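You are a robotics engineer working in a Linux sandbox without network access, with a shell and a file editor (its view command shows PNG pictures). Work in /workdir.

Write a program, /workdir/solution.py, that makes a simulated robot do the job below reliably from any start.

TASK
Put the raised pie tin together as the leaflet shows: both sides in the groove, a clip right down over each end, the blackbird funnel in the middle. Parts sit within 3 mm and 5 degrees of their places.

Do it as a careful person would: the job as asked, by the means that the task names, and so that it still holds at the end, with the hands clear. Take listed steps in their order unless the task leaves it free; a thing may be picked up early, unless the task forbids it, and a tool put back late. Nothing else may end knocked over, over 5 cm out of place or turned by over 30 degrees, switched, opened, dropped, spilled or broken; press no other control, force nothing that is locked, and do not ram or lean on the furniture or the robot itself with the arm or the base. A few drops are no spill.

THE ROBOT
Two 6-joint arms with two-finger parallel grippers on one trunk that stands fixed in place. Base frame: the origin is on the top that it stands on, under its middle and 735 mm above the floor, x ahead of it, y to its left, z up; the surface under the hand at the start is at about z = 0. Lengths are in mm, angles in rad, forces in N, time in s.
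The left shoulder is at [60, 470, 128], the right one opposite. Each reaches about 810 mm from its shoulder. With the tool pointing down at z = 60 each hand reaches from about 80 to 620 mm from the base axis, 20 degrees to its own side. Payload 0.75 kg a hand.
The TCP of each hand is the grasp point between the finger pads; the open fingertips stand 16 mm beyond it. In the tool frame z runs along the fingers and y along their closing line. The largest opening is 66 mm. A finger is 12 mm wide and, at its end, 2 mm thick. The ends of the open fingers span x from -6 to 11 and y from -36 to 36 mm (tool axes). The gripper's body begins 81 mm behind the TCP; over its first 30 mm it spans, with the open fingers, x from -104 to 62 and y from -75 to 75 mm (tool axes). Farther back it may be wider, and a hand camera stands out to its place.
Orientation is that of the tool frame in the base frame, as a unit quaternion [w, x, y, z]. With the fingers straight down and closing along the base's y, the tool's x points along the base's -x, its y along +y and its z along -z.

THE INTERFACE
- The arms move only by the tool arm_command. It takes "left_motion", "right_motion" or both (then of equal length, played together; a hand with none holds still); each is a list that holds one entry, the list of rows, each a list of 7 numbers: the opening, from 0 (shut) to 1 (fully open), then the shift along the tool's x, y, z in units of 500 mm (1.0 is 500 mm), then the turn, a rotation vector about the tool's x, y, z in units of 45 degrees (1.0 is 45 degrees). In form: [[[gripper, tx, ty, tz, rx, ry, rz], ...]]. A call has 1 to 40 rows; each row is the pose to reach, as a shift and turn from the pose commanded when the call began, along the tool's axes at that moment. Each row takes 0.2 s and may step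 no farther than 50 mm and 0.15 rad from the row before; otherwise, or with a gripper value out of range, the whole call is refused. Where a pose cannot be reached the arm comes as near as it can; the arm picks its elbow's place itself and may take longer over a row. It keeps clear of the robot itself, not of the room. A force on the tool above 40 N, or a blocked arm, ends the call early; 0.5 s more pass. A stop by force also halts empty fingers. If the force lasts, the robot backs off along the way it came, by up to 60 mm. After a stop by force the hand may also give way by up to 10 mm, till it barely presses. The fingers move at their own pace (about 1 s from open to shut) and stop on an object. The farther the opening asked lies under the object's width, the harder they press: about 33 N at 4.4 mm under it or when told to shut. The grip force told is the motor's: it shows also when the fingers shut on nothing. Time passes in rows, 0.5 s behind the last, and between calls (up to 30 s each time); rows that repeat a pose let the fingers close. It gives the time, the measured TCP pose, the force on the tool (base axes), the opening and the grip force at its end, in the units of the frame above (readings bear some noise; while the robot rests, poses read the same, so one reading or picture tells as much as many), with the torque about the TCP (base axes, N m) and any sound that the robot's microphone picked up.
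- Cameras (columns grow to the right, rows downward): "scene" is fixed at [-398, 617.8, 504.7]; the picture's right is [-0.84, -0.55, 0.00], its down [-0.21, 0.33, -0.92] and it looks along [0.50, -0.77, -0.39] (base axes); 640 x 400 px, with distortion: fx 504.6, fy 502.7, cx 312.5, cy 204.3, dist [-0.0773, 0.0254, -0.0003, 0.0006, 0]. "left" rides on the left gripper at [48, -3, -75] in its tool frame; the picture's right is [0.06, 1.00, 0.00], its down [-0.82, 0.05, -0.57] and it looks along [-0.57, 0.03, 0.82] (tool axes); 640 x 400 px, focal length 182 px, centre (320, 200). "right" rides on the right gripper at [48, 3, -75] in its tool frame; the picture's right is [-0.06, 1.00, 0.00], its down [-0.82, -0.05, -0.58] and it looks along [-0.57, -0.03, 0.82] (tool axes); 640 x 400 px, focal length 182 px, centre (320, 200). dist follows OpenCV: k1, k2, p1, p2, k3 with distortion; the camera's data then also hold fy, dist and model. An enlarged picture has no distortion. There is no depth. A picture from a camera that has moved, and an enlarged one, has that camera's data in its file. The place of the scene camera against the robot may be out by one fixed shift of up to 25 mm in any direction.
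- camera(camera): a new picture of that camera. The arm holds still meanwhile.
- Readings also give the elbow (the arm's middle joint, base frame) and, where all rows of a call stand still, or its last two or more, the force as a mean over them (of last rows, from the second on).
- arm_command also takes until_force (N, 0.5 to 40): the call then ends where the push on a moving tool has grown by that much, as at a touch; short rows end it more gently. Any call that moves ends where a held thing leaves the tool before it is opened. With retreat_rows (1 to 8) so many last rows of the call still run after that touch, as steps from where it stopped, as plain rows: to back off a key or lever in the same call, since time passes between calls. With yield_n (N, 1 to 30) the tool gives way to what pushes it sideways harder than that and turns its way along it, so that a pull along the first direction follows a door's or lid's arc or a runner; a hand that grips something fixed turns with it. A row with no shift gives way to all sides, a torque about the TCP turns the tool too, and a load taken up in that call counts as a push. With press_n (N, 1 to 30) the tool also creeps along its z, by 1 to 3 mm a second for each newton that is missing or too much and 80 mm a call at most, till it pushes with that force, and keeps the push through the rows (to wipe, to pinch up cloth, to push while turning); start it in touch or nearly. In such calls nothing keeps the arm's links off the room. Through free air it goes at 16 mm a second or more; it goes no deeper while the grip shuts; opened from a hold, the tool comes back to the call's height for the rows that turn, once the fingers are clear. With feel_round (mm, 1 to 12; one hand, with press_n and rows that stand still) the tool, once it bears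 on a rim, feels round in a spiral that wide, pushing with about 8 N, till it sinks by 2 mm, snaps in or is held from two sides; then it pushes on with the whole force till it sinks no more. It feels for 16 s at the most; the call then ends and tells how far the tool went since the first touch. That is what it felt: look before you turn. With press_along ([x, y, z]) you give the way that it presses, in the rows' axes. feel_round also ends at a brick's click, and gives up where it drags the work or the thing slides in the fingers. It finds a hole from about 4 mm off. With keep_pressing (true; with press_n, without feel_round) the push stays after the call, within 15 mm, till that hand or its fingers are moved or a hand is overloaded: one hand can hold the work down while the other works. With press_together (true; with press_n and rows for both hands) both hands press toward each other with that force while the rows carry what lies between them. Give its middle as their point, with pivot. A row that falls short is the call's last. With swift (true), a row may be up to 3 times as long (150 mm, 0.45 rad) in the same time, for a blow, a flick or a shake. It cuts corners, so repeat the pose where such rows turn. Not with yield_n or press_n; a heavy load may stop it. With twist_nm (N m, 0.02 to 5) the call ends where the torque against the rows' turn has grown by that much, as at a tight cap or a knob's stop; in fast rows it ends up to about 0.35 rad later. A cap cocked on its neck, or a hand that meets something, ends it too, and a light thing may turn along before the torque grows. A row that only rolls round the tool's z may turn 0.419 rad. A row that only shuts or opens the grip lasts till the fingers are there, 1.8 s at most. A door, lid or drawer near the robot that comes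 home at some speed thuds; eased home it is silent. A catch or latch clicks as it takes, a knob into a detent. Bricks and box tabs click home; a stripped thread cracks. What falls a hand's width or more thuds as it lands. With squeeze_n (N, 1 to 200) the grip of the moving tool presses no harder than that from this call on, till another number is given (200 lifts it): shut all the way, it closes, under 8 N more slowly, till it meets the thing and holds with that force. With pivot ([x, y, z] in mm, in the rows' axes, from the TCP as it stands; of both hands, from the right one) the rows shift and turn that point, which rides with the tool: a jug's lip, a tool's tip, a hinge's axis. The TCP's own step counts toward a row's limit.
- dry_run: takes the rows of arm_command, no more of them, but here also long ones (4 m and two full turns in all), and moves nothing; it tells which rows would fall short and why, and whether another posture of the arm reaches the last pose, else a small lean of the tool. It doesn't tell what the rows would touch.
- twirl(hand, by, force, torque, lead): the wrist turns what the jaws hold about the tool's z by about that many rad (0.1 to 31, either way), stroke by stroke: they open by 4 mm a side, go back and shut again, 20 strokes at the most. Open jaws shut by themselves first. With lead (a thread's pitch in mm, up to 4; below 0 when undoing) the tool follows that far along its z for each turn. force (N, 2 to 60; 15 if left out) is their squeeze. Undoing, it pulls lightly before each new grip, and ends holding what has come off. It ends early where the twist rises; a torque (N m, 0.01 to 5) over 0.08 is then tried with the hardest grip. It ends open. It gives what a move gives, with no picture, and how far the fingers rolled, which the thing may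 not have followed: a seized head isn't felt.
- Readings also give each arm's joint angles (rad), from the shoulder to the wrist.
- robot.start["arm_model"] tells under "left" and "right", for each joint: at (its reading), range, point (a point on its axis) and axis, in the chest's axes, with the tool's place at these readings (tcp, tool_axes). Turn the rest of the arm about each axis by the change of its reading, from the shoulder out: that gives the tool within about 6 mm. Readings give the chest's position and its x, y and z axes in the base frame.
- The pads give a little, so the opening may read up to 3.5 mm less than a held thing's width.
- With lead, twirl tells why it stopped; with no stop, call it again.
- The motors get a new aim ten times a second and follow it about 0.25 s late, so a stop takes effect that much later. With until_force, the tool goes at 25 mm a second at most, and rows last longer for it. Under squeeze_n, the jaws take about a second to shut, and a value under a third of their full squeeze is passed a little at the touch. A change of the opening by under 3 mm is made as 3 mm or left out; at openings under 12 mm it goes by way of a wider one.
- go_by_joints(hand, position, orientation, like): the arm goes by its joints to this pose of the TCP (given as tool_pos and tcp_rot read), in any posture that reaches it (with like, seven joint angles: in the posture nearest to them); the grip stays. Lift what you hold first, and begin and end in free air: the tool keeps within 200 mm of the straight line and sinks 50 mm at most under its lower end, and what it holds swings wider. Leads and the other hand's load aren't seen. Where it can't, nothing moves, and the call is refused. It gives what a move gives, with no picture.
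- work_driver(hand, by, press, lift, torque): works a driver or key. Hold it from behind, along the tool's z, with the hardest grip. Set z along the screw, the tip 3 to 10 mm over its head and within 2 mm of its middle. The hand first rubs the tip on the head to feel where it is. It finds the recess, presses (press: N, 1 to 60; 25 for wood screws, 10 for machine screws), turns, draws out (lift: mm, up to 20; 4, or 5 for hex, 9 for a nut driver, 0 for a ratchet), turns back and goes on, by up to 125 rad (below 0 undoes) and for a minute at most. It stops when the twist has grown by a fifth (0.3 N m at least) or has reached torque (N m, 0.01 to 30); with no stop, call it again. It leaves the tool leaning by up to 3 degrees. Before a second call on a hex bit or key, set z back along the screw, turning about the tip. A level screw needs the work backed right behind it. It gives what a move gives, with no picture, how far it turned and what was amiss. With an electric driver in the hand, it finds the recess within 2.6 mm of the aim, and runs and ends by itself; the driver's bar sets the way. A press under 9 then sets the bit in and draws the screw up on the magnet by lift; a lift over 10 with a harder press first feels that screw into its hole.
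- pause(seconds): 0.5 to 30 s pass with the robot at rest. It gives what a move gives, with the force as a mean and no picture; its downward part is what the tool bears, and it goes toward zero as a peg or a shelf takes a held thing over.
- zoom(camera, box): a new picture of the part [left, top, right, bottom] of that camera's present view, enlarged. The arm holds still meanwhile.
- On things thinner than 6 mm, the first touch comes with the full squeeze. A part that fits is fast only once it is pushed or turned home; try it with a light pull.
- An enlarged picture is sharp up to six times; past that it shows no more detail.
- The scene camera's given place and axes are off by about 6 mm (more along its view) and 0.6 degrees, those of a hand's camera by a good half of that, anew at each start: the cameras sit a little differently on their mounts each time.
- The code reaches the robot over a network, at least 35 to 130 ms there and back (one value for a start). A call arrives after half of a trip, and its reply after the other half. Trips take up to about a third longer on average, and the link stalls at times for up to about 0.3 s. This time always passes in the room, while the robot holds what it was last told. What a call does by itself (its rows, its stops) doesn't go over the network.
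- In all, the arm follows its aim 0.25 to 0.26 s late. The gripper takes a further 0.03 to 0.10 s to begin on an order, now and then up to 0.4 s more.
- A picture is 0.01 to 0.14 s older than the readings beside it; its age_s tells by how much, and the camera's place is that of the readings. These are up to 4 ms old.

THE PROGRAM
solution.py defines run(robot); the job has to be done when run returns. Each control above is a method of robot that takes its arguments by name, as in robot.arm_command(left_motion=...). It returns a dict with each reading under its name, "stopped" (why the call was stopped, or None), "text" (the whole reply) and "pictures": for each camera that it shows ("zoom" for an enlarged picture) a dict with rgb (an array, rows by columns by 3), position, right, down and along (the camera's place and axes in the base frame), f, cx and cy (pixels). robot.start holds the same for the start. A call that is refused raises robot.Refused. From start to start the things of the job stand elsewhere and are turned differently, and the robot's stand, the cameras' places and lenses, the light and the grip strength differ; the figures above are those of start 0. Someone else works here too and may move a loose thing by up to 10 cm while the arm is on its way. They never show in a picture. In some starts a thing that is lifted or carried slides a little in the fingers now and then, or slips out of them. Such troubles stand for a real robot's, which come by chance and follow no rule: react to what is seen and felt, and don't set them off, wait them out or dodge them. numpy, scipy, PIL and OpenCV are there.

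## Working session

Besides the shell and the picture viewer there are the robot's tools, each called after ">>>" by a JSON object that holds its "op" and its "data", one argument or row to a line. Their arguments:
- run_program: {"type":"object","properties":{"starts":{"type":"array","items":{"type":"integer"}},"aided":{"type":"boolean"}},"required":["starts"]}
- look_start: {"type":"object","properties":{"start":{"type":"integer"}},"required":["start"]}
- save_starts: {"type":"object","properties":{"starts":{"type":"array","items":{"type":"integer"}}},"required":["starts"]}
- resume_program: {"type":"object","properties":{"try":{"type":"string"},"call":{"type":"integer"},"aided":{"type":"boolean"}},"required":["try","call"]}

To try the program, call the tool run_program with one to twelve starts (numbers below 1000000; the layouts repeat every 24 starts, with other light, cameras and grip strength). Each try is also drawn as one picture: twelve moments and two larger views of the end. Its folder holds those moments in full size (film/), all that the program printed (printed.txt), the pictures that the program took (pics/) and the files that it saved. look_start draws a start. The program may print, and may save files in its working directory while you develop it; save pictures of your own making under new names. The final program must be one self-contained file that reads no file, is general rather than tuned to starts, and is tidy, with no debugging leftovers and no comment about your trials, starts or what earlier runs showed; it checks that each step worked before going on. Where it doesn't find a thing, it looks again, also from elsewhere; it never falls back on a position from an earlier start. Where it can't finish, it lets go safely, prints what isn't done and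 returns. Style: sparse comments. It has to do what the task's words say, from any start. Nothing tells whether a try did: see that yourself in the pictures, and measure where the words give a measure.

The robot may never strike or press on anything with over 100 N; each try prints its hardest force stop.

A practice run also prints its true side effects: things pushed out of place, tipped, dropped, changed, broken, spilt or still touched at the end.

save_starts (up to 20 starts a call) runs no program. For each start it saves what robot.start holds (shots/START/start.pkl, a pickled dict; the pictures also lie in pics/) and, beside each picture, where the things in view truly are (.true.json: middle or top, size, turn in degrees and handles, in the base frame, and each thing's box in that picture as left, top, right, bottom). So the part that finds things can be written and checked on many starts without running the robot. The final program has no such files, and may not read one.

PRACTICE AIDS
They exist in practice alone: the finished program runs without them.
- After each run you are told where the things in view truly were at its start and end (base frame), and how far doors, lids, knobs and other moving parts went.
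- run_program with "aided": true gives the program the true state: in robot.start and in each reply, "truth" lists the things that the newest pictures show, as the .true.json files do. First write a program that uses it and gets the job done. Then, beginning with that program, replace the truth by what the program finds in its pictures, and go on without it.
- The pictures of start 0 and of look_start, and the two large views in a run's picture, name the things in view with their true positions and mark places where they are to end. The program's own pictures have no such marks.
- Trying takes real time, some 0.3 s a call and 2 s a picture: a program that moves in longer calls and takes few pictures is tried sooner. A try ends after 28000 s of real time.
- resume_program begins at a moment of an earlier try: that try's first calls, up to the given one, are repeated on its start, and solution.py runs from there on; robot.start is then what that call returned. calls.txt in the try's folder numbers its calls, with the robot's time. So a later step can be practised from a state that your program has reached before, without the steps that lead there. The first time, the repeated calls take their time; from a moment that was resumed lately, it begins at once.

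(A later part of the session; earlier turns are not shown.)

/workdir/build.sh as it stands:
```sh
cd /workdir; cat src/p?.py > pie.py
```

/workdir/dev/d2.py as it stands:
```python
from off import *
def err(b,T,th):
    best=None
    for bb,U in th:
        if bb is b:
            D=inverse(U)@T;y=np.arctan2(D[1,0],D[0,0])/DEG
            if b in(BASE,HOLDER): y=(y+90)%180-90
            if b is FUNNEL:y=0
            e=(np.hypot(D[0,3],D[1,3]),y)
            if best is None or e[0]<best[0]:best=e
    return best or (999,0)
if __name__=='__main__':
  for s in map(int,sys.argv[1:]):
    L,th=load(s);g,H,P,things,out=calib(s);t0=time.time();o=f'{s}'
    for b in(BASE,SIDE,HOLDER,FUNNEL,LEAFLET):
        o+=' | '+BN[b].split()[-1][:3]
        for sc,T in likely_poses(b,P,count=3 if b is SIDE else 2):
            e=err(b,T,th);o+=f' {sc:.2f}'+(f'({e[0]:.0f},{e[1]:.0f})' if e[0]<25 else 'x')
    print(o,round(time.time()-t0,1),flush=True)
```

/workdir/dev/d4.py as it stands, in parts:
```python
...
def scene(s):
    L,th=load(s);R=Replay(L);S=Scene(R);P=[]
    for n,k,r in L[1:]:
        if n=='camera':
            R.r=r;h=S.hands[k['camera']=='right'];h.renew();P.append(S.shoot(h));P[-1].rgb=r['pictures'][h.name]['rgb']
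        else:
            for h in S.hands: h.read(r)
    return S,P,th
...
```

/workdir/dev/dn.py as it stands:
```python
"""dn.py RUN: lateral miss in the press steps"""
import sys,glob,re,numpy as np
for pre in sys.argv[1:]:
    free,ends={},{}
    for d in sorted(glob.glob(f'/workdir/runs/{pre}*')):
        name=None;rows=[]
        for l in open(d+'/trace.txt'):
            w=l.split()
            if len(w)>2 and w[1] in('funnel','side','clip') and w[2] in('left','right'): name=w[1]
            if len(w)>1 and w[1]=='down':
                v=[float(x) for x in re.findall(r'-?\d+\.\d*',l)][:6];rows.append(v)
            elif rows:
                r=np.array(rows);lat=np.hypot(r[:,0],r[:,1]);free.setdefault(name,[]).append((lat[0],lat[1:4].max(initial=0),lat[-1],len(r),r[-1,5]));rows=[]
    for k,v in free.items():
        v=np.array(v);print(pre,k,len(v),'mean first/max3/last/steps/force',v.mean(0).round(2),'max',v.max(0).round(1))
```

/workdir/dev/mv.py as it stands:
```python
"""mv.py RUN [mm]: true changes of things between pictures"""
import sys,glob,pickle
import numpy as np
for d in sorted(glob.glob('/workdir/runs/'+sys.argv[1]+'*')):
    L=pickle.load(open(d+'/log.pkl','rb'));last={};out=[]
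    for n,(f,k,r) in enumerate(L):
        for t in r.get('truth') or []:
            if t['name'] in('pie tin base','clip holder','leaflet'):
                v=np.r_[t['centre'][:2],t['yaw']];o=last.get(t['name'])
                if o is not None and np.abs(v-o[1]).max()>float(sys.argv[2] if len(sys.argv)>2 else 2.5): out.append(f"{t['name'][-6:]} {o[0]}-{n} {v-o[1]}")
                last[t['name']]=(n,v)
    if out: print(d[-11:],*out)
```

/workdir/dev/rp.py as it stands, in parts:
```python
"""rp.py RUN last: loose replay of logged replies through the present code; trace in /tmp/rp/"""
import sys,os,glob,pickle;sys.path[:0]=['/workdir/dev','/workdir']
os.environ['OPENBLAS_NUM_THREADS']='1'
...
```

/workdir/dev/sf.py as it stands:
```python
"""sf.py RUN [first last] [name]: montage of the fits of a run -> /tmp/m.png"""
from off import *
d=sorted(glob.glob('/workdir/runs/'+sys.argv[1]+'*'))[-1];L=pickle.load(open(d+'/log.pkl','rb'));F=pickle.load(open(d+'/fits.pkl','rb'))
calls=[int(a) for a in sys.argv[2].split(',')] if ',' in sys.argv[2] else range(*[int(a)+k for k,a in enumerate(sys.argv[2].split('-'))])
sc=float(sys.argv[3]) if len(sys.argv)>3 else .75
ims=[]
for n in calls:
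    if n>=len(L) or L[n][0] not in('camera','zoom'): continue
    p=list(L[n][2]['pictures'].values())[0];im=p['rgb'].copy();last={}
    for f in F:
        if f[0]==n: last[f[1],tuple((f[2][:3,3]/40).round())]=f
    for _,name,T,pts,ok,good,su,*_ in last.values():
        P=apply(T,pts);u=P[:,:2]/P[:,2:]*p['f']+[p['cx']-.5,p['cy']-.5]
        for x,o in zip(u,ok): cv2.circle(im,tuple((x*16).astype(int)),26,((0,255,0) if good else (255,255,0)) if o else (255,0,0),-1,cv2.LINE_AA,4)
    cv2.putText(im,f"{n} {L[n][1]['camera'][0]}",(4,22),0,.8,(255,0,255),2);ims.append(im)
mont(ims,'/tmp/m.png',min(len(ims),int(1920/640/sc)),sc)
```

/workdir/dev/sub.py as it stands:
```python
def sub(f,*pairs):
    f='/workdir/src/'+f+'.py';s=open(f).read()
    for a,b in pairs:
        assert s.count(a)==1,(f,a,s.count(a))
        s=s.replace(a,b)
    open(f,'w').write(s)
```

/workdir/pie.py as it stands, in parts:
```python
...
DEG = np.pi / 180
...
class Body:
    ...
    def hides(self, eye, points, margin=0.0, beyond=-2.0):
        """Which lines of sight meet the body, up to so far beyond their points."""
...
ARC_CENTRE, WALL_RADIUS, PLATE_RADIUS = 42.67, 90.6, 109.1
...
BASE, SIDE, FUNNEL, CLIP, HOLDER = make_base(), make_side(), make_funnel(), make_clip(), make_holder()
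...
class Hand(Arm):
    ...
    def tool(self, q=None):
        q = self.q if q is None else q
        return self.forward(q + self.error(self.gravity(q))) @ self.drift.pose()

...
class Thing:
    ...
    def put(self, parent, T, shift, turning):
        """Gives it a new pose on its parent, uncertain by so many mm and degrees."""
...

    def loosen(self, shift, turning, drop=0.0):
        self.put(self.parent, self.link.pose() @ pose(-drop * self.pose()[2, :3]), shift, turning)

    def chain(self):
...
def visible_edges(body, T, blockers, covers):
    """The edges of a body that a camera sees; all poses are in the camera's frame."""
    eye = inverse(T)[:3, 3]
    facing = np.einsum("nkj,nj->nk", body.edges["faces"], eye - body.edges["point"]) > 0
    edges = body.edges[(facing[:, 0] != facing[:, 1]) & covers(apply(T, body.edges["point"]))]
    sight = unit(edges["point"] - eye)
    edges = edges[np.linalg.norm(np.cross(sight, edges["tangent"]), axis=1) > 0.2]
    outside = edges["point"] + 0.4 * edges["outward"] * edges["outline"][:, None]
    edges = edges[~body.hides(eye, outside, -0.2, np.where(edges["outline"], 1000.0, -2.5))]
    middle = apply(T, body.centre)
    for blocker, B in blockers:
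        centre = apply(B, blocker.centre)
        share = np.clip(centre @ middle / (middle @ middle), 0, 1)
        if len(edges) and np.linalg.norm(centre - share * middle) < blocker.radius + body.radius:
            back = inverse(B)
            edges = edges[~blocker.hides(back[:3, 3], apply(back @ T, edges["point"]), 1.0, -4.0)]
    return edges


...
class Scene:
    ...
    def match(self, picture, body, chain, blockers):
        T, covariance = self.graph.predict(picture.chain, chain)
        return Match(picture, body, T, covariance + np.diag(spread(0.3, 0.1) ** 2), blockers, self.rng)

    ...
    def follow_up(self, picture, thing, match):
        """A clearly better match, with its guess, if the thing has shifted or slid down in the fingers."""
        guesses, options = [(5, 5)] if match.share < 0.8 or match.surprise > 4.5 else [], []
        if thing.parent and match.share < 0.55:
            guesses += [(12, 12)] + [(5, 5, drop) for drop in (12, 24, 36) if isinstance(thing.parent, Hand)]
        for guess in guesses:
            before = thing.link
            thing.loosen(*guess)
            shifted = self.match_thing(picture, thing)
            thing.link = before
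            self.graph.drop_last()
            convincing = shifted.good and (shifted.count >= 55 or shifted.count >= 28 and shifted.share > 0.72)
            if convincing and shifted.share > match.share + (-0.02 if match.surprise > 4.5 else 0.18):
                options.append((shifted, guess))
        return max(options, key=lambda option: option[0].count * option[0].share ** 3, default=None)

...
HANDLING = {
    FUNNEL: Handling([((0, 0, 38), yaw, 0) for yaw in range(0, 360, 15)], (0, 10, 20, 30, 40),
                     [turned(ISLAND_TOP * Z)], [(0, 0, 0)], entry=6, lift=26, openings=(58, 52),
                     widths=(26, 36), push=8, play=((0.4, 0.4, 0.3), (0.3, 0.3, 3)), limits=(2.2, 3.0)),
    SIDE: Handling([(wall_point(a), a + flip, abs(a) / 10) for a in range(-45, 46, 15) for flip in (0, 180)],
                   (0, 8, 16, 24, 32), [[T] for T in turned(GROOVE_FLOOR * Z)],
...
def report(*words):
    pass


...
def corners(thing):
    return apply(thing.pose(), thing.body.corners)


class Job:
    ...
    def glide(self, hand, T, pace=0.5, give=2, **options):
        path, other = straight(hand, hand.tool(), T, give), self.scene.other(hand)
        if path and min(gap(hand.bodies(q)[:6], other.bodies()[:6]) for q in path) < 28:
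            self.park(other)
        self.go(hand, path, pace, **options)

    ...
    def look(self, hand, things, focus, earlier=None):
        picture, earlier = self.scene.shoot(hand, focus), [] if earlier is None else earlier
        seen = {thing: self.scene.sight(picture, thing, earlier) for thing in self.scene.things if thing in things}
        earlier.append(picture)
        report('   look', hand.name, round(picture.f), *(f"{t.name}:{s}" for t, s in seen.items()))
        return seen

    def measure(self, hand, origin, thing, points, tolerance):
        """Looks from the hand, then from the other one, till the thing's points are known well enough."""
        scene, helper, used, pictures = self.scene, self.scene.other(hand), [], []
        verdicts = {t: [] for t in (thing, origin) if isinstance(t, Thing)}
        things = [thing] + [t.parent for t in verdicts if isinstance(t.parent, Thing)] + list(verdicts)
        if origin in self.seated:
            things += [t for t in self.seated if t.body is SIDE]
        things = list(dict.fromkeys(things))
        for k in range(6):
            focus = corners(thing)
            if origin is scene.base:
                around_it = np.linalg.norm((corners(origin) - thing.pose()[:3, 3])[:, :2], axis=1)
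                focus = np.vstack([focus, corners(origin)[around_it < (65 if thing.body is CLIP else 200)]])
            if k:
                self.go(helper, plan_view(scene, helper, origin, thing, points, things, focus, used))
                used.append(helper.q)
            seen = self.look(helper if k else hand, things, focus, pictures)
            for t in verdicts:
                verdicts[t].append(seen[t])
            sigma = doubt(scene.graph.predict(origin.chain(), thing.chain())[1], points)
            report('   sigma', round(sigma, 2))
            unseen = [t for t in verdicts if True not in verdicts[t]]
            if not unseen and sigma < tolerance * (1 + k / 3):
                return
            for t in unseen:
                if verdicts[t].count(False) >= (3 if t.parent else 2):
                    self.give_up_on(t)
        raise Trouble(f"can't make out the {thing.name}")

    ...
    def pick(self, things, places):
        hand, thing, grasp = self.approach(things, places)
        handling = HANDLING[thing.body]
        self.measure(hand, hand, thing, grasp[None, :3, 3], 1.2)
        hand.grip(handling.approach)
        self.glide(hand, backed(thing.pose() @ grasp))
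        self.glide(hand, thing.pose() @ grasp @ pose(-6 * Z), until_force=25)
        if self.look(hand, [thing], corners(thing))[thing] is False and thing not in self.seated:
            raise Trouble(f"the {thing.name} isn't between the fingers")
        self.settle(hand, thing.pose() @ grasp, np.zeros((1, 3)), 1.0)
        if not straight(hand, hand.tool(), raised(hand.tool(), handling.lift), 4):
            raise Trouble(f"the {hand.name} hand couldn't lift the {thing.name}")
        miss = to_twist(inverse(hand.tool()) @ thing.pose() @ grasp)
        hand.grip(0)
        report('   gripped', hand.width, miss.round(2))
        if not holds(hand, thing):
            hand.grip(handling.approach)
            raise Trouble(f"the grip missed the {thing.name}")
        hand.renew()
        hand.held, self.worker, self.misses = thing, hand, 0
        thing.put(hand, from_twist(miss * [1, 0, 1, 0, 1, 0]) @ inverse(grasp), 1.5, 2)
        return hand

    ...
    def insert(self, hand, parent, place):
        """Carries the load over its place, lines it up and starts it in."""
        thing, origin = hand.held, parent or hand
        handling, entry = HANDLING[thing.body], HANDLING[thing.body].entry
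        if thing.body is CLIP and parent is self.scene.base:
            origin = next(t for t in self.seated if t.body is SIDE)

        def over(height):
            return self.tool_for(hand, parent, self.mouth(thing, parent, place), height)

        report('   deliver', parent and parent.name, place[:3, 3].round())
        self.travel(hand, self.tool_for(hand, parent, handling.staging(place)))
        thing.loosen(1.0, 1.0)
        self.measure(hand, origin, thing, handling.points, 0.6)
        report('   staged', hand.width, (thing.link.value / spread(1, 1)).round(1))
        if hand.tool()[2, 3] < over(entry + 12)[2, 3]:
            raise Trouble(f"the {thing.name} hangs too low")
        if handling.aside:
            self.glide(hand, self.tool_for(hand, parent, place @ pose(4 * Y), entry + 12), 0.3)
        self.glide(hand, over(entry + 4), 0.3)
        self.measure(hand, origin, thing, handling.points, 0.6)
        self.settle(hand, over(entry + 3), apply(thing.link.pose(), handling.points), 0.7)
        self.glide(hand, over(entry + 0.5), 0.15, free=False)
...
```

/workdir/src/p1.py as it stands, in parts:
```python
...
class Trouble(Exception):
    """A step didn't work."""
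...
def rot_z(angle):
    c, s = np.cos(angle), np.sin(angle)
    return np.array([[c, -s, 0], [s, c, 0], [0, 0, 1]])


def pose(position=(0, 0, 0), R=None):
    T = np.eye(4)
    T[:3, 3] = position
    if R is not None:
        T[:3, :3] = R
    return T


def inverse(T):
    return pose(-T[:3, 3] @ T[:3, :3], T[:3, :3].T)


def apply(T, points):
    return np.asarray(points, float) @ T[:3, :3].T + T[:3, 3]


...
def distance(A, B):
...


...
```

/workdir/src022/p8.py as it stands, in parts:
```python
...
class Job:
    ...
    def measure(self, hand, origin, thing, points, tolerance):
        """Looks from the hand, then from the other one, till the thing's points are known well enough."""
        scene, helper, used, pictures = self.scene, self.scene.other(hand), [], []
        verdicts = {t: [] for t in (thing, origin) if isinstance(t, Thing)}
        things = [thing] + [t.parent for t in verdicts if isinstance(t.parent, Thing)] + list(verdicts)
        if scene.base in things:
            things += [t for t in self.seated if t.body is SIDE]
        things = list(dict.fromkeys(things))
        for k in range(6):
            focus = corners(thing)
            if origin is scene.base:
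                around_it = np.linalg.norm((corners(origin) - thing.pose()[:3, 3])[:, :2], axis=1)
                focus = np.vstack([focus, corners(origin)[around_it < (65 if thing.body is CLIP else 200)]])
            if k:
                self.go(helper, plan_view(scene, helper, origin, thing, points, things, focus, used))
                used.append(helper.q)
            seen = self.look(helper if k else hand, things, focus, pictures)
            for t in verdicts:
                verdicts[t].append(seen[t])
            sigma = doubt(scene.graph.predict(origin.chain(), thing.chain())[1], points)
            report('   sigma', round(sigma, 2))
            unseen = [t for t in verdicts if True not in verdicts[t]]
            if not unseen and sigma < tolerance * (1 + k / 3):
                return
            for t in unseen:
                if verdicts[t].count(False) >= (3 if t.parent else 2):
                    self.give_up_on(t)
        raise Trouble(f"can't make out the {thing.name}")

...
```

```bash
cd /workdir && cat > /tmp/e.py <<'EOF'
import sys; sys.path.insert(0,'/workdir/dev')
from sub import sub
sub('p4',('''            back = inverse(B)
            edges = edges[~blocker.hides(back[:3, 3], apply(back @ T, edges["point"]), 1.0, -4.0)]
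''','''            back, margin = inverse(B), -0.5 if blocker is body else 1.0
            edges = edges[~blocker.hides(back[:3, 3], apply(back @ T, edges["point"]), margin, -4.0)]
'''))
sub('p6',('''            if convincing and shifted.share > match.share + (-0.02 if match.surprise > 4.5 else 0.18):
''','''            better = shifted.share > match.share + 0.18 and shifted.count > match.count
            if convincing and (better or match.surprise > 4.5 and shifted.share > match.share - 0.02):
'''))
sub('p8',('''        if origin in self.seated:
            things +=''','''        if scene.base in things:
            things +='''),
('''        self.glide(hand, thing.pose() @ grasp @ pose(-6 * Z), until_force=25)
        if self.look(hand, [thing], corners(thing))[thing] is False and thing not in self.seated:
            raise Trouble(f"the {thing.name} isn't between the fingers")
''','''        way = distance(hand.tool(), thing.pose() @ grasp)
        for back in np.linspace(way, 6, 2 + int(way / 40))[1:]:
            self.glide(hand, thing.pose() @ grasp @ pose(-back * Z), until_force=25)
            if self.look(hand, [thing], corners(thing))[thing] is False and thing not in self.seated:
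                raise Trouble(f"the {thing.name} isn't in front of the fingers")
'''),
('''        handling, entry = HANDLING[thing.body], HANDLING[thing.body].entry
        if thing.body is CLIP and parent is self.scene.base:
            origin = next(t for t in self.seated if t.body is SIDE)
''','''        handling, entry, tolerance = HANDLING[thing.body], HANDLING[thing.body].entry, 0.6
        if thing.body is CLIP and parent is self.scene.base:
            origin, tolerance = next(t for t in self.seated if t.body is SIDE), 0.75
'''),
('''        self.measure(hand, origin, thing, handling.points, 0.6)
        report('   staged''','''        self.measure(hand, origin, thing, handling.points, tolerance)
        report('   staged'''),
('''        self.measure(hand, origin, thing, handling.points, 0.6)
        self.settle''','''        self.measure(hand, origin, thing, handling.points, tolerance)
        self.settle'''))
EOF
python /tmp/e.py && sh build.sh && python -c "import pie" && cat dev/d4.py | head -40; cat dev/wrap.py; cat dev/exp_*.py | head -40
```

```text
from off import *
from d2 import err
class Replay:
    def __init__(s,L): s.start=L[0][2]
    def camera(s,camera): return s.r
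def scene(s):
    L,th=load(s);R=Replay(L);S=Scene(R);P=[]
    for n,k,r in L[1:]:
        if n=='camera':
            R.r=r;h=S.hands[k['camera']=='right'];h.renew();P.append(S.shoot(h));P[-1].rgb=r['pictures'][h.name]['rgb']
        else:
            for h in S.hands: h.read(r)
    return S,P,th
if __name__=='__main__':
  for s in map(int,sys.argv[1:]):
    t0=time.time();S,P,th=scene(s);o=f'{s} tips{len(S.graph.sightings)}'
    for t in S.things[:6]:
        n=len(S.graph.sightings);ok=S.locate(t,P);o+=f' | {t.name[:4]}'+(f' n{len(S.graph.sightings)-n}' if ok else ' NO')
        if ok: o+=' (%.0f,%.1f)'%err(t.body,t.pose(),th)
    print(o,round(time.time()-t0,1),flush=True)
import pickle,sys,time
class Log:
    def __init__(s,r): s._r=r;s.start=r.start;s.Refused=r.Refused;s.log=[('start',{},dict(r.start))];s.n=0;s.t={}
    def __getattr__(s,name):
        f=getattr(s._r,name)
        def g(**k):
            t=time.time();r=f(**k);s.n+=1;s.t[name]=s.t.get(name,[])+[time.time()-t];s.log.append((name,k,dict(r)));return r
        return g
    def save(s): pickle.dump(s.log,open('log.pkl','wb'))cat: 'dev/exp_*.py': No such file or directory
```

>>> {"op": "run_program", "data": {
  "starts": [83,84,85,86,87,88,89,90,91,92,93,94],
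  "aided": true
}}

```text
start 83: the program ran to its end; ended at 690 s after 344 calls; force stops 0; side effects: none; picture: runs/024_start83/film.png
truly, at the start (base frame, mm): pie tin base middle [209.0, -28.0, 9.0], turned -56.0 degrees; fluted tin side middle [179.0, 253.0, 38.0], turned 175.0 degrees; fluted tin side middle [290.0, -343.0, 38.0], turned 3.0 degrees; copper clip middle [109.0, -201.0, 50.0], turned -66.0 degrees; copper clip middle [134.0, -256.0, 50.0], turned -66.0 degrees; blackbird pie funnel middle [36.0, 151.0, 46.0], turned -105.0 degrees; clip holder middle [122.0, -228.0, 33.0], turned -66.0 degrees; leaflet middle [471.0, -62.0, 133.0], turned -91.0 degrees
truly, at the end (base frame, mm): pie tin base middle [209.0, -31.0, 9.0], turned -55.0 degrees; fluted tin side middle [230.0, -17.0, 42.0], turned -56.0 degrees; fluted tin side middle [188.0, -44.0, 42.0], turned 124.0 degrees; copper clip middle [159.0, 44.0, 63.0], turned -56.0 degrees; copper clip middle [260.0, -105.0, 63.0], turned 124.0 degrees; blackbird pie funnel middle [210.0, -31.0, 57.0], turned -56.0 degrees; clip holder middle [121.0, -229.0, 33.0], turned -66.0 degrees
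the first side: the side isn't in front of the fingers
the first side: the side doesn't go in

start 84: the program ran to its end; ended at 567 s after 290 calls; force stops 0; side effects: none; picture: runs/024_start84/film.png
truly, at the start (base frame, mm): pie tin base middle [181.0, 20.0, 9.0], turned -81.0 degrees; fluted tin side middle [143.0, 311.0, 38.0], turned 64.0 degrees; fluted tin side middle [270.0, -203.0, 38.0], turned -175.0 degrees; copper clip middle [31.0, -119.0, 50.0], turned -90.0 degrees; copper clip middle [31.0, -179.0, 50.0], turned -90.0 degrees; blackbird pie funnel middle [13.0, 228.0, 46.0], turned 2.0 degrees; leaflet middle [439.0, 144.0, 133.0], turned -96.0 degrees; clip holder middle [31.0, -149.0, 33.0], turned -90.0 degrees
truly, at the end (base frame, mm): pie tin base middle [181.0, 19.0, 9.0], turned -81.0 degrees; fluted tin side middle [206.0, 24.0, 42.0], turned -80.0 degrees; fluted tin side middle [157.0, 15.0, 42.0], turned 100.0 degrees; copper clip middle [167.0, 109.0, 63.0], turned -80.0 degrees; copper clip middle [196.0, -69.0, 63.0], turned -80.0 degrees; blackbird pie funnel middle [182.0, 19.0, 57.0], turned 100.0 degrees; leaflet middle [439.0, 144.0, 133.0], turned -96.0 degrees; clip holder middle [32.0, -149.0, 33.0], turned -90.0 degrees

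start 85: the program ran to its end; ended at 544 s after 278 calls; force stops 0; side effects: none; picture: runs/024_start85/film.png
truly, at the start (base frame, mm): pie tin base middle [187.0, -70.0, 9.0], turned -77.0 degrees; fluted tin side middle [264.0, 298.0, 38.0], turned 170.0 degrees; fluted tin side middle [250.0, -319.0, 38.0], turned -98.0 degrees; copper clip middle [105.0, -253.0, 50.0], turned -88.0 degrees; copper clip middle [107.0, -313.0, 50.0], turned -88.0 degrees; blackbird pie funnel middle [57.0, 89.0, 46.0], turned -71.0 degrees; leaflet middle [472.0, -125.0, 133.0], turned -93.0 degrees; clip holder middle [106.0, -283.0, 33.0], turned -88.0 degrees
truly, at the end (base frame, mm): pie tin base middle [187.0, -69.0, 9.0], turned -77.0 degrees; fluted tin side middle [163.0, -75.0, 42.0], turned 103.0 degrees; fluted tin side middle [211.0, -63.0, 42.0], turned -77.0 degrees; copper clip middle [167.0, 19.0, 63.0], turned 103.0 degrees; copper clip middle [208.0, -157.0, 63.0], turned -77.0 degrees; blackbird pie funnel middle [188.0, -70.0, 57.0], turned -77.0 degrees; clip holder middle [105.0, -283.0, 33.0], turned -88.0 degrees; leaflet middle [472.0, -125.0, 133.0], turned -93.0 degrees

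start 86: the program ran to its end; ended at 588 s after 301 calls; force stops 0; side effects: none; picture: runs/024_start86/film.png
truly, at the start (base frame, mm): pie tin base middle [229.0, -86.0, 9.0], turned -100.0 degrees; fluted tin side middle [238.0, 274.0, 38.0], turned -12.0 degrees; fluted tin side middle [401.0, -360.0, 38.0], turned -18.0 degrees; copper clip middle [40.0, -189.0, 50.0], turned -116.0 degrees; copper clip middle [14.0, -243.0, 50.0], turned -116.0 degrees; blackbird pie funnel middle [224.0, 131.0, 46.0], turned 157.0 degrees; leaflet middle [457.0, -48.0, 133.0], turned -97.0 degrees; clip holder middle [27.0, -216.0, 33.0], turned -116.0 degrees
truly, at the end (base frame, mm): pie tin base middle [229.0, -88.0, 9.0], turned -100.0 degrees; fluted tin side middle [204.0, -83.0, 42.0], turned 80.0 degrees; fluted tin side middle [253.0, -92.0, 42.0], turned -100.0 degrees; copper clip middle [212.0, -176.0, 63.0], turned -101.0 degrees; copper clip middle [246.0, 1.0, 63.0], turned -100.0 degrees; blackbird pie funnel middle [229.0, -88.0, 57.0], turned 78.0 degrees; clip holder middle [28.0, -217.0, 33.0], turned -116.0 degrees

start 87: the program ran to its end; ended at 623 s after 303 calls; force stops 0; side effects: none; picture: runs/024_start87/film.png
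truly, at the start (base frame, mm): pie tin base middle [179.0, 4.0, 9.0], turned 85.0 degrees; fluted tin side middle [339.0, 322.0, 38.0], turned -14.0 degrees; fluted tin side middle [258.0, -249.0, 38.0], turned -97.0 degrees; copper clip middle [95.0, -202.0, 50.0], turned -114.0 degrees; copper clip middle [71.0, -257.0, 50.0], turned -114.0 degrees; blackbird pie funnel middle [173.0, 187.0, 46.0], turned 103.0 degrees; clip holder middle [83.0, -229.0, 33.0], turned -114.0 degrees; leaflet middle [483.0, -93.0, 133.0], turned -76.0 degrees
truly, at the end (base frame, mm): pie tin base middle [179.0, 5.0, 9.0], turned 85.0 degrees; fluted tin side middle [204.0, 3.0, 42.0], turned -95.0 degrees; fluted tin side middle [154.0, 8.0, 42.0], turned 85.0 degrees; copper clip middle [188.0, 95.0, 63.0], turned -96.0 degrees; copper clip middle [171.0, -83.0, 63.0], turned -96.0 degrees; blackbird pie funnel middle [180.0, 5.0, 57.0], turned -98.0 degrees; clip holder middle [83.0, -229.0, 33.0], turned -114.0 degrees; leaflet middle [483.0, -93.0, 133.0], turned -76.0 degrees

start 88: the program ran to its end; ended at 708 s after 340 calls; force stops 0; side effects: none; picture: runs/024_start88/film.png
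truly, at the start (base frame, mm): pie tin base middle [191.0, -46.0, 9.0], turned 100.0 degrees; fluted tin side middle [234.0, 306.0, 38.0], turned 101.0 degrees; fluted tin side middle [235.0, -363.0, 38.0], turned 163.0 degrees; copper clip middle [30.0, -221.0, 50.0], turned -79.0 degrees; copper clip middle [42.0, -280.0, 50.0], turned -79.0 degrees; blackbird pie funnel middle [-20.0, 177.0, 46.0], turned -146.0 degrees
truly, at the end (base frame, mm): pie tin base middle [191.0, -45.0, 9.0], turned 99.0 degrees; fluted tin side middle [167.0, -49.0, 42.0], turned 100.0 degrees; fluted tin side middle [215.0, -40.0, 42.0], turned -80.0 degrees; copper clip middle [177.0, 44.0, 63.0], turned -80.0 degrees; copper clip middle [205.0, -132.0, 63.0], turned -81.0 degrees; blackbird pie funnel middle [192.0, -44.0, 57.0], turned -80.0 degrees; clip holder middle [36.0, -251.0, 33.0], turned -79.0 degrees

start 89: the program ran to its end; ended at 528 s after 285 calls; force stops 0; side effects: none; picture: runs/024_start89/film.png
truly, at the start (base frame, mm): pie tin base middle [253.0, 63.0, 9.0], turned 88.0 degrees; fluted tin side middle [333.0, 355.0, 38.0], turned 47.0 degrees; fluted tin side middle [283.0, -281.0, 38.0], turned -100.0 degrees; copper clip middle [124.0, -118.0, 50.0], turned -64.0 degrees; copper clip middle [150.0, -172.0, 50.0], turned -64.0 degrees; blackbird pie funnel middle [158.0, 238.0, 46.0], turned 21.0 degrees; leaflet middle [495.0, -67.0, 133.0], turned -103.0 degrees; clip holder middle [137.0, -145.0, 33.0], turned -64.0 degrees
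truly, at the end (base frame, mm): pie tin base middle [253.0, 63.0, 9.0], turned 88.0 degrees; fluted tin side middle [228.0, 64.0, 42.0], turned 88.0 degrees; fluted tin side middle [278.0, 61.0, 42.0], turned -92.0 degrees; copper clip middle [257.0, 151.0, 63.0], turned -92.0 degrees; copper clip middle [250.0, -27.0, 63.0], turned -92.0 degrees; blackbird pie funnel middle [254.0, 62.0, 57.0], turned 88.0 degrees; clip holder middle [138.0, -145.0, 33.0], turned -64.0 degrees

start 90: the program ran to its end; ended at 686 s after 343 calls; force stops 0; side effects: none; picture: runs/024_start90/film.png
truly, at the start (base frame, mm): pie tin base middle [189.0, -15.0, 9.0], turned -102.0 degrees; fluted tin side middle [275.0, 274.0, 38.0], turned -106.0 degrees; fluted tin side middle [260.0, -335.0, 38.0], turned 110.0 degrees; copper clip middle [43.0, -165.0, 50.0], turned -77.0 degrees; copper clip middle [57.0, -224.0, 50.0], turned -77.0 degrees; blackbird pie funnel middle [95.0, 243.0, 46.0], turned -141.0 degrees; leaflet middle [500.0, 67.0, 133.0], turned -102.0 degrees; clip holder middle [50.0, -194.0, 33.0], turned -77.0 degrees
truly, at the end (base frame, mm): pie tin base middle [189.0, -16.0, 9.0], turned -102.0 degrees; fluted tin side middle [214.0, -21.0, 42.0], turned -102.0 degrees; fluted tin side middle [165.0, -10.0, 42.0], turned 78.0 degrees; copper clip middle [209.0, 73.0, 63.0], turned -102.0 degrees; copper clip middle [171.0, -104.0, 63.0], turned -102.0 degrees; blackbird pie funnel middle [189.0, -16.0, 57.0], turned 79.0 degrees; clip holder middle [49.0, -194.0, 33.0], turned -76.0 degrees
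the first side: the side isn't in front of the fingers
the second side: the side slipped out

start 91: the program ran to its end; ended at 574 s after 297 calls; force stops 0; side effects: none; picture: runs/024_start91/film.png
truly, at the start (base frame, mm): pie tin base middle [188.0, 49.0, 9.0], turned 15.0 degrees; fluted tin side middle [272.0, 196.0, 38.0], turned 7.0 degrees; fluted tin side middle [242.0, -255.0, 38.0], turned 111.0 degrees; copper clip middle [49.0, -192.0, 50.0], turned -87.0 degrees; blackbird pie funnel middle [50.0, 177.0, 46.0], turned -157.0 degrees; leaflet middle [517.0, 32.0, 133.0], turned -92.0 degrees; clip holder middle [47.0, -162.0, 33.0], turned -87.0 degrees
truly, at the end (base frame, mm): pie tin base middle [188.0, 49.0, 9.0], turned 15.0 degrees; fluted tin side middle [182.0, 73.0, 42.0], turned 14.0 degrees; fluted tin side middle [194.0, 25.0, 42.0], turned -166.0 degrees; copper clip middle [274.0, 71.0, 63.0], turned 13.0 degrees; copper clip middle [101.0, 26.0, 63.0], turned -164.0 degrees; blackbird pie funnel middle [188.0, 48.0, 57.0], turned -165.0 degrees; clip holder middle [48.0, -162.0, 33.0], turned -87.0 degrees

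start 92: the program ran to its end; ended at 606 s after 310 calls; force stops 0; side effects: none; picture: runs/024_start92/film.png
truly, at the start (base frame, mm): pie tin base middle [186.0, -6.0, 9.0], turned 49.0 degrees; fluted tin side middle [106.0, 265.0, 38.0], turned 146.0 degrees; fluted tin side middle [290.0, -352.0, 38.0], turned 29.0 degrees; copper clip middle [32.0, -272.0, 50.0], turned -68.0 degrees; copper clip middle [55.0, -328.0, 50.0], turned -68.0 degrees; blackbird pie funnel middle [-5.0, -127.0, 46.0], turned -121.0 degrees; clip holder middle [44.0, -300.0, 33.0], turned -68.0 degrees; leaflet middle [437.0, -24.0, 133.0], turned -89.0 degrees
truly, at the end (base frame, mm): pie tin base middle [187.0, -6.0, 9.0], turned 49.0 degrees; fluted tin side middle [205.0, -22.0, 42.0], turned -132.0 degrees; fluted tin side middle [168.0, 11.0, 42.0], turned 48.0 degrees; copper clip middle [127.0, -72.0, 63.0], turned -131.0 degrees; copper clip middle [246.0, 62.0, 63.0], turned 49.0 degrees; blackbird pie funnel middle [187.0, -5.0, 57.0], turned -131.0 degrees; clip holder middle [44.0, -300.0, 33.0], turned -68.0 degrees

start 93: the program ran to its end; ended at 760 s after 325 calls; force stops 0; side effects: none; picture: runs/024_start93/film.png
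truly, at the start (base frame, mm): pie tin base middle [183.0, -56.0, 9.0], turned -84.0 degrees; fluted tin side middle [196.0, 315.0, 38.0], turned 30.0 degrees; fluted tin side middle [272.0, -340.0, 38.0], turned 92.0 degrees; copper clip middle [9.0, -188.0, 50.0], turned -85.0 degrees; copper clip middle [14.0, -248.0, 50.0], turned -85.0 degrees; blackbird pie funnel middle [120.0, 96.0, 46.0], turned 93.0 degrees; clip holder middle [11.0, -218.0, 33.0], turned -85.0 degrees
truly, at the end (base frame, mm): pie tin base middle [183.0, -57.0, 9.0], turned -84.0 degrees; fluted tin side middle [254.0, 313.0, 38.0], turned -85.0 degrees; fluted tin side middle [158.0, -61.0, 42.0], turned 98.0 degrees; copper clip middle [9.0, -188.0, 50.0], turned -85.0 degrees; copper clip middle [14.0, -248.0, 50.0], turned -85.0 degrees; blackbird pie funnel middle [183.0, -57.0, 57.0], turned 95.0 degrees; clip holder middle [11.0, -218.0, 33.0], turned -85.0 degrees
the first side: the side isn't in front of the fingers
the second side: the side isn't where it was
the second side: the side isn't where it was
the second side: the side isn't where it was
the second side: the side isn't where it was
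the second side: can't make out the side
the second side: the side isn't where it was
the second side: can't make out the side
Not done: the second side, the first clip, the second clip
clearing the hands: can't make out the side
clearing the hands: can't make out the side

start 94: the program ran to its end; ended at 627 s after 327 calls; force stops 0; side effects: none; picture: runs/024_start94/film.png
truly, at the start (base frame, mm): pie tin base middle [156.0, -37.0, 9.0], turned -77.0 degrees; fluted tin side middle [132.0, 197.0, 38.0], turned -84.0 degrees; fluted tin side middle [263.0, -287.0, 38.0], turned -100.0 degrees; copper clip middle [14.0, -102.0, 50.0], turned -94.0 degrees; copper clip middle [9.0, -162.0, 50.0], turned -94.0 degrees; blackbird pie funnel middle [-22.0, 130.0, 46.0], turned 39.0 degrees; leaflet middle [455.0, 61.0, 133.0], turned -83.0 degrees; clip holder middle [12.0, -132.0, 33.0], turned -94.0 degrees
truly, at the end (base frame, mm): pie tin base middle [157.0, -37.0, 9.0], turned -77.0 degrees; fluted tin side middle [181.0, -32.0, 42.0], turned -77.0 degrees; fluted tin side middle [133.0, -42.0, 42.0], turned 103.0 degrees; copper clip middle [138.0, 49.0, 63.0], turned -77.0 degrees; copper clip middle [177.0, -124.0, 63.0], turned -78.0 degrees; blackbird pie funnel middle [158.0, -38.0, 57.0], turned 102.0 degrees
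```

```bash
cd /workdir && python dev/ev.py 024 | cut -c1-120; sed 's/   */ /g; s/ [a-z]*\( holder\)\?:None//g' runs/024_start93/trace.txt | awk '$1=="err"{if(p)print;next}{p=($1+0>=85 && $1+0<=185)}p' | grep -v -e ' down' -e sigma | cut -c1-150 | head -70
```

```text
 83 C+(-0.1,-0.7,0|-1,0) C-(-0.1,2.1,0|-1,0) F(0.6,0.8,0|-1,0) S+(0.6,0.7,0|-1,0) S-(-1.4,-0.2,0|-1,0)
 84 C+(-0.7,1.0,0|1,0) C-(-1.1,0.3,0|1,0) F(0.2,1.0,0|1,0) S+(-1.0,1.0,0|1,0) S-(0.2,0.2,0|1,0)
 85 C+(0.5,0.7,0|0,0) C-(-0.2,0.3,0|0,0) F(1.2,0.7,0|0,0) S+(-0.4,0.2,0|0,0) S-(0.4,-0.2,0|0,0)
 86 C+(-0.4,-1.5,0|-1,0) C-(-0.6,1.3,0|0,0) F(0.0,0.0,0|-2,0) S+(-0.2,-0.2,0|0,0) S-(-0.6,-1.0,0|0,0)
 87 C+(0.4,-1.1,0|-1,0) C-(1.6,0.3,0|-1,0) F(0.1,-1.0,0|-3,0) S+(0.8,0.7,0|0,0) S-(0.2,-0.6,0|0,0)
 88 C+(0.1,-0.1,0|1,0) C-(1.9,-0.2,0|0,0) F(0.8,-1.1,0|1,0) S+(-0.2,-0.2,0|1,0) S-(1.2,0.0,0|1,0)
 89 C+(-1.9,-0.9,0|0,0) C-(-0.0,-0.1,0|0,0) F(-1.0,-1.0,0|0,0) S+(0.1,0.5,0|0,0) S-(-1.1,-0.6,0|0,0)
 90 C+(-0.2,0.7,0|0,0) C-(-1.2,1.1,0|0,0) F(0.0,0.0,0|1,0) S+(-0.3,1.0,0|0,0) S-(-0.9,-0.2,0|0,0)
 91 C+(-1.2,-1.0,0|-2,0) C-(0.0,0.3,0|1,0) F(-0.3,-1.0,0|0,0) S+(0.4,0.2,0|-1,0) S-(-0.4,-0.2,0|-1,0)
 92 C+(0.0,0.1,0|0,0) C-(0.8,2.0,0|0,0) F(0.8,0.7,0|0,0) S+(0.4,1.0,0|-1,0) S-(-0.3,0.4,0|-1,0)
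 93 F(0.0,0.0,0|-1,0) S-(1.4,-0.8,0|2,0)
 94 C+(-0.7,-0.1,0|-1,0) C-(1.9,0.8,0|0,0) F(1.2,0.7,0|-1,0) S+(0.5,0.0,0|0,0) S-(-0.5,-0.0,0|0,0)
 85 gripped 2.6 [-0.6 -0.5 -0.3 -0. 0. -0. ]
 87 look right 182 side:True si16/20s4
 err side[-1.1 -1.5 7.3 2.9]t1
 87 lifted 2.6 [ 2.7 1.5 0.8 0.1 -3.2 2.7]
 87 deliver base [0. 0. 4.]
 93 look right 182 base:True si4/22s1 si12/18s1 si0/17s2 si10/19s2 si10/29s3 si10/26s2
 err side[-2. -1.3 8.8 3.4]t3 base[-1.5 -0.8 -0.5 -0.4]t0
 95 look left 319 base:True side:True si95/135s2 si94/135s1 si96/135s2 si97/135s3 si22/119s2 si11/23s1
 err side[-1.3 -0.6 0.2 -0.3]t3 base[-1.6 -0.7 -0.5 -0.5]t0
 97 look left 497 base:True side:True si81/108s1 si88/108s0
 err side[-1.7 -0.5 -0.1 -0.4]t3 base[-1.5 -0.7 -0.5 -0.6]t0
 97 staged 2.6 [ -5.7 -0.3 -14.9 0.4 2.9 2.8]
100 look right 182 base:True si5/23s1 si8/21s0 si3/36s5 si7/22s1 si3/30s1 si7/29s1
 err side[-2.7 2.3 -0. 0.7]t0 base[-1.5 -0.5 -0.5 -0.5]t0
102 look left 522 base:True side:True si74/117s3 si85/117s1
 err side[-2. 2.3 -0. 0.7]t0 base[-1.4 -0.5 -0.5 -0.5]t0
104 look left 486 base:True side:True si97/127s3 si104/127s1
 err side[-1.4 2.2 1. 0.5]t1 base[-1.2 -0.5 -0.5 -0.5]t0
107 settle 3 [[-0.2, 0.9, -0.2], [-0.4, 0.8, -0.1], [-0.5, 0.8, -0.1]]
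115 pressed -0.0 [ 1.4 -0.4 0.1 -0.3 -0.6 -0.1]
120 look right 268 base:True side:True si47/68s1 si47/68s0
 err side[-0.9 -0.5 -0.5 -0.7]t0 base[-1.2 0.4 -0.5 -0.3]t0
120 result side [-0.5 -0.6 0. 0. -0.1 -0.3]
120 side left [-23. 45. 72.] -32 base
124 reviewed si2/96s1 si7/110s3 si49/58s1
124 side left [-23. 45. 72.] -32 base
126 reviewed si66/108s1 si68/107s1
127 look left 324 side:True si65/111s1 si64/105s1
 err side[ 15.2 6.5 -0.5 -15.2]t0
131 look left 306 side:True si53/63s1
 err side[ 15.3 6.6 -0.5 -15.2]t0
133 look left 288 side:True si44/57s1 si43/57s1
 err side[ 15.3 6.7 -0.5 -15.2]t0
135 look left 268 side:True si39/52s1 si40/51s1
 err side[ 15.3 6.7 -0.5 -15.2]t0
136 settle 1 [[0.1, -0.7, -0.1]]
137 gripped 2.9 [-0.4 0.7 -0. -0. 0. -0. ]
139 look left 263 side:True si17/30s1 si12/20s3
 err side[ 16.3 6.3 0.3 -17.8]t0
139 lifted 2.9 [-0.5 -0.4 -0.1 0.1 -1.1 -0.5]
139 deliver base [0. 0. 4.]
145 look left 261 base:True side:True si15/30s3 si15/16s1 si6/22s1 si20/29s3 si4/19s3 si9/31s2
 err side[ 2.1 -18.3 1.5 -18.8]t1 base[-1.4 0.5 -0.5 -0.2]t0
147 look right 316 base:True side:True side:False si38/113s2 si40/111s1 si45/107s2 si41/111s2 si9/111s2 si8/67s2
 err side[ 2. -17.2 1.5 -18.8]t1 base[-1.6 0.5 -0.5 -0.2]t0
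149 look right 510 base:True side:True side:False si32/116s2 si60/128s3 si72/134s3 si47/124s3 si12/113s2 si7/108s3
 err side[ 2.1 -17.1 0.5 -18.8]t1 base[-1.5 0.5 -0.5 -0.3]t0
151 look right 504 base:True side:True side:False si36/142s2 si50/141s1 si69/144s3 si50/143s3 si12/122s3 si11/107s3
 err side[ 2.1 -16. 1.5 -18.8]t1 base[-1.4 0.6 -0.5 -0.3]t0
151 TROUBLE the side isn't where it was
151 deliver base [0. 0. 4.]
154 look left 261 base:True side:True si15/30s3 si14/19s1 si2/36s5 si21/29s3 si16/28s4 si11/30s2
 err side[ 2.7 -18.2 1.8 -18.9]t1 base[-1.5 0.6 -0.5 -0.3]t0
156 look right 322 base:True side:True side:False si41/123s2 si50/114s3 si53/118s2 si46/119s3 si8/83s2 si13/95s2
 err side[ 3.8 -18.2 0.7 -18.9]t2 base[-1.3 0.7 -0.5 -0.3]t0
158 look right 468 base:True side:True side:False si46/136s3 si55/135s1 si60/140s2 si54/137s3 si12/122s3 si14/100s3
 err side[ 4. -17.9 0.7 -18.9]t2 base[-1.1 1. -0.5 -0.3]t0
160 look right 519 base:True side:True side:False si37/115s2 si51/111s1 si46/108s2 si52/108s3 si10/92s3 si10/67s3
 err side[ 4.1 -18.1 -0.3 -18.9]t2 base[-1. 0.9 -0.5 -0.3]t0
160 TROUBLE the side isn't where it was
160 deliver None [254. 291. 0.]
168 look left 260 si17/31s2 si10/14s1 si14/23s2 si14/27s3 si17/33s4
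 err side[ 11.1 13.8 1.1 -19.9]t1
170 look right 943 side:False si37/143s1 si44/142s1 si45/143s1 si42/145s2 si8/146s3 si6/149s0
 err side[ 11.1 12.8 1.1 -19.9]t2
172 look right 586 side:False si35/139s2 si42/141s1 si42/140s0 si43/139s2 si9/153s3 si13/144s2
 err side[ 11.1 12.8 1.1 -19.9]t2
174 look right 844 side:False si43/145s2 si48/145s1 si49/147s1 si56/144s3 si54/145s5 si6/149s1
 err side[ 11.1 12.8 1.1 -19.9]t2
174 TROUBLE the side isn't where it was
```

```bash
cd /workdir && cat > /tmp/e.py <<'EOF'
import sys; sys.path.insert(0,'/workdir/dev')
from sub import sub
sub('p3',('''    def loosen(self, shift, turning, drop=0.0):
        self.put(self.parent, self.link.pose() @ pose(-drop * self.pose()[2, :3]), shift, turning)
''','''    def loosen(self, shift, turning, drop=0.0, slide=0.0):
        """Makes its pose uncertain anew, so many mm lower and so many degrees along a side's curve."""
        R = rot_z(slide * DEG)
        move = pose(ARC_CENTRE * (R @ Y - Y) - drop * self.pose()[2, :3], R)
        self.put(self.parent, self.link.pose() @ move, shift, turning)
'''))
sub('p6',('''        if thing.parent and match.share < 0.55:
''','''        if guesses and thing.body is SIDE and thing.parent is not self.base:
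            guesses += [(3, 3, 0, slide) for slide in (-28, -20, -13, -7, 7, 13, 20, 28)]
        if thing.parent and match.share < 0.55:
'''),('''if the thing has shifted or slid down in the fingers."""''','''if the thing has shifted or slid."""'''))
EOF
python /tmp/e.py && sh build.sh && cat dev/rp.py && python dev/rp.py 024_start93 128 && tail -12 runs/rp/trace.txt | cut -c1-200; python dev/sf.py 024_start93 124,126,127,139 0.6
```

```text
"""rp.py RUN last: loose replay of logged replies through the present code; trace in /tmp/rp/"""
import sys,os,glob,pickle;sys.path[:0]=['/workdir/dev','/workdir']
os.environ['OPENBLAS_NUM_THREADS']='1'
d=sorted(glob.glob('/workdir/runs/'+sys.argv[1]))[-1];L=pickle.load(open(d+'/log.pkl','rb'));last=int(sys.argv[2])
os.makedirs('/workdir/runs/rp',exist_ok=True);os.chdir('/workdir/runs/rp')
import devrun
PIC=('camera','zoom')
class R:
    Refused=KeyError
    def __init__(s): s.start=L[0][2];s.k=0;s.prev=L[0][2]
    def __getattr__(s,n):
        def f(**k):
            if s.k>=last: raise StopIteration
            if n in PIC:
                while not(L[s.k+1][0] in PIC and L[s.k+1][1]['camera']==k['camera']):
                    s.k+=1
                    if L[s.k][0] not in PIC: print('skipped',s.k)
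                s.k+=1;p=list(L[s.k][2]['pictures'].values())[0]
                return dict(L[s.k][2],pictures={'zoom':p,k['camera']:p})
            if L[s.k+1][0] not in PIC: s.k+=1;s.prev=L[s.k][2]
            return s.prev
        return f
devrun.run(R())
the first side: the side isn't in front of the fingers
skipped 128
skipped 129
skipped 130
StopIteration
  File "/workdir/pie.py", line 246, in follow
    reason = self.send(aims + [aims[-1]] * 2, **options)
  File "/workdir/pie.py", line 196, in send
    reply = self.robot.arm_command(**motion, **options)
  File "/workdir/dev/wrap.py", line 7, in g
    t=time.time();r=f(**k);s.n+=1;s.t[name]=s.t.get(name,[])+[time.time()-t];s.log.append((name,k,dict(r)));return r
                    ~^^^^^
  File "/workdir/dev/rp.py", line 13, in f
    if s.k>=last: raise StopIteration
                  ^^^^^^^^^^^^^^^^^^^
StopIteration
129 real 26 cpu 27 {'arm_command': (85, 0), 'camera': (21, 0), 'zoom': (19, 0), 'pause': (2, 0), 'go_by_joints': (2, 0)}
```

```bash
cd /workdir && grep -A12 "result side" runs/rp/trace.txt | cut -c1-200 | head -12; grep -n -B12 -A3 "TROUBLE" runs/024_start93/trace.txt | head -22 | cut -c1-160
```

```text
120    result side [-0.6 -0.6  0.   0.  -0.1 -0.3]
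120 side left [-23.  45.  72.] -32 base
124    reviewed si15/110s3 si7/93s3 si3/87s3 si2/81s1 si2/76s1 si50/58s1
124 side left [-23.  45.  72.] -32 base
126    reviewed si56/106s0 si69/108s1 si85/86s3 si84/85s1 si84/85s4 si65/80s1
126 side left [-23.  45.  72.] -24 base
128    reviewed si86/86s1
129    look left 306 side:False si23/92s2 si24/91s2 si25/84s2 si25/83s2 si23/78s2 si20/78s2
    err side[-0.8 -0.1 -0.5 -0.2]t0
129    sigma 0.6
Traceback (most recent call last):
  File "/workdir/dev/devrun.py", line 36, in run
40-    err funnel[-0.8  0.3 -0.   0.6]t0
41- 63    look left 333 base:True funnel:True fu108/136s1 fu111/136s0
42-    err funnel[-0.7  0.3  0.2  0.7]t0 base[-1.  -0.2 -0.5 -0.4]t0
43- 63    sigma 0.67
44- 63    result funnel [ 0.6  0.3  0.2  0.1 -0.2  0.1]
45- 63 side left [ 0. 48. 72.] -16 base
46- 65    reviewed si69/74s1
47- 66    look left 293 side:True si72/75s1
48-    err side[-0.7  0.3 -0.5 -0. ]t0
49- 66    sigma 0.61
50- 70    look left 266 side:False si3/53s0 si10/61s1
51-    err side[43.3 36.3 -0.5 -1. ]t0
52: 70 TROUBLE the side isn't in front of the fingers
53- 73 side right [ 0. 48. 72.] 0 base
54- 76    reviewed cl19/19s2 si80/81s2 si15/152s0 si15/152s0 fu92/131s1 fu91/131s1
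55- 77    look right 266 side:True si77/82s1
--
118-145    look left 261 base:True side:True side:None si15/30s3 si15/16s1 si6/22s1 si20/29s3 si4/19s3 si9/31s2
119-    err side[  2.1 -18.3   1.5 -18.8]t1 base[-1.4  0.5 -0.5 -0.2]t0
120-145    sigma 3.85
121-147    look right 316 base:True side:True side:False si38/113s2 si40/111s1 si45/107s2 si41/111s2 si9/111s2 si8/67s2
122-    err side[  2.  -17.2   1.5 -18.8]t1 base[-1.6  0.5 -0.5 -0.2]t0
```

View /tmp/m.png

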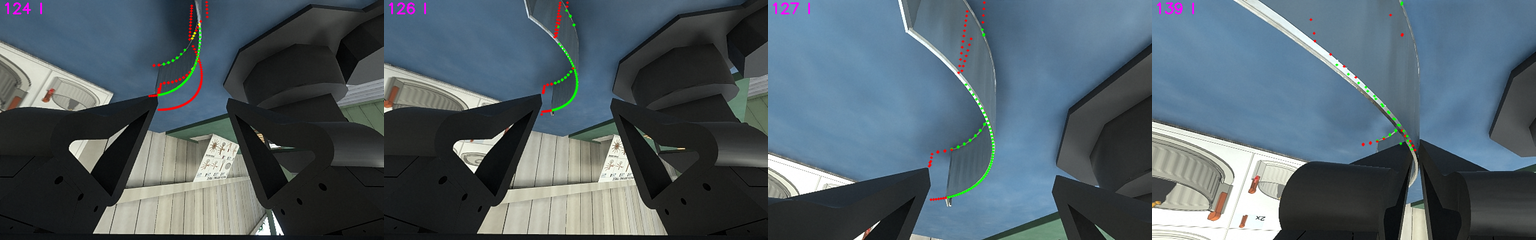

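```bash
cd /workdir && grep -B26 "doesn't go in" runs/024_start83/trace.txt | grep -v sigma | sed 's/   */ /g; s/ [a-z]*\( holder\)\?:None//g' | cut -c1-150; python dev/dn.py 024; python dev/mv.py 024_start83
```

```text
 91 lifted 3.0 [-0.2 0.4 0.7 -0.9 -2.4 -0.1]
 91 deliver base [0. 0. 4.]
 99 look left 234 base:True side:True si17/24s2 si18/27s1
 err side[ 2.7 -0.9 -0.9 0.2]t2 base[ 1.3 0.7 -0.5 0.6]t0
101 look right 324 base:True side:True si115/129s4
 err side[ 1.8 1.7 -1.3 1.1]t2 base[ 1.6 0.8 -0.5 0.6]t0
103 look right 504 base:True side:True si94/118s2 si93/120s0
 err side[ 1.5 2.1 -0.9 1.2]t2 base[ 1.7 1. -0.5 0.6]t0
103 staged 3.0 [ 1.7 0. -0.6 1. 2.5 0.3]
106 look left 236 base:True side:True si12/23s2 si14/22s1 si4/23s1 si14/24s1 si13/20s2 si13/24s3
 err side[ 0.1 2.4 -0.3 0.9]t0 base[ 1.7 1. -0.5 0.6]t0
108 look right 542 base:True side:True si53/99s3 si70/99s1 si51/92s1 si66/97s2 si32/70s2 si13/78s2
 err side[0.2 2.1 0.3 1. ]t1 base[ 1.6 0.9 -0.5 0.6]t0
111 settle 3 [[-0.1, -1.1, -0.1], [0.0, -0.9, -0.1], [0.3, -0.8, -0.0]]
112 down [ 0.2 -1.1 10. ] [ 1.4 -5.9 -0.7]
113 down [-0.5 0. 7.5] [ 2.7 -7.9 -2.3]
114 down [ 0.5 -0.1 5.7] [ 0.9 -1.2 3.7]
115 down [ 0.7 -0.2 5.6] [0.6 1.6 4.4]
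116 down [ 1. -0.8 5.2] [1. 0.9 7.8]
117 down [ 1.4 -1.2 5. ] [ 0.7 -0.2 9.1]
119 pressed 5.0 [ 2.6 0.8 5. 0.1 -1.2 -0. ]
119 TROUBLE the side doesn't go in
024 funnel 12 mean first/max3/last/steps/force [0.69 0.87 0.71 6.67 6.47] max [ 1.3  1.6  1.6 17.  10.3]
024 side 26 mean first/max3/last/steps/force [0.73 0.98 0.61 6.35 4.2 ] max [ 3.8  2.7  1.8 16.  10.6]
024 clip 46 mean first/max3/last/steps/force [0.67 0.91 0.73 9.15 6.25] max [ 1.7  2.2  2.2 14.  17.8]
```

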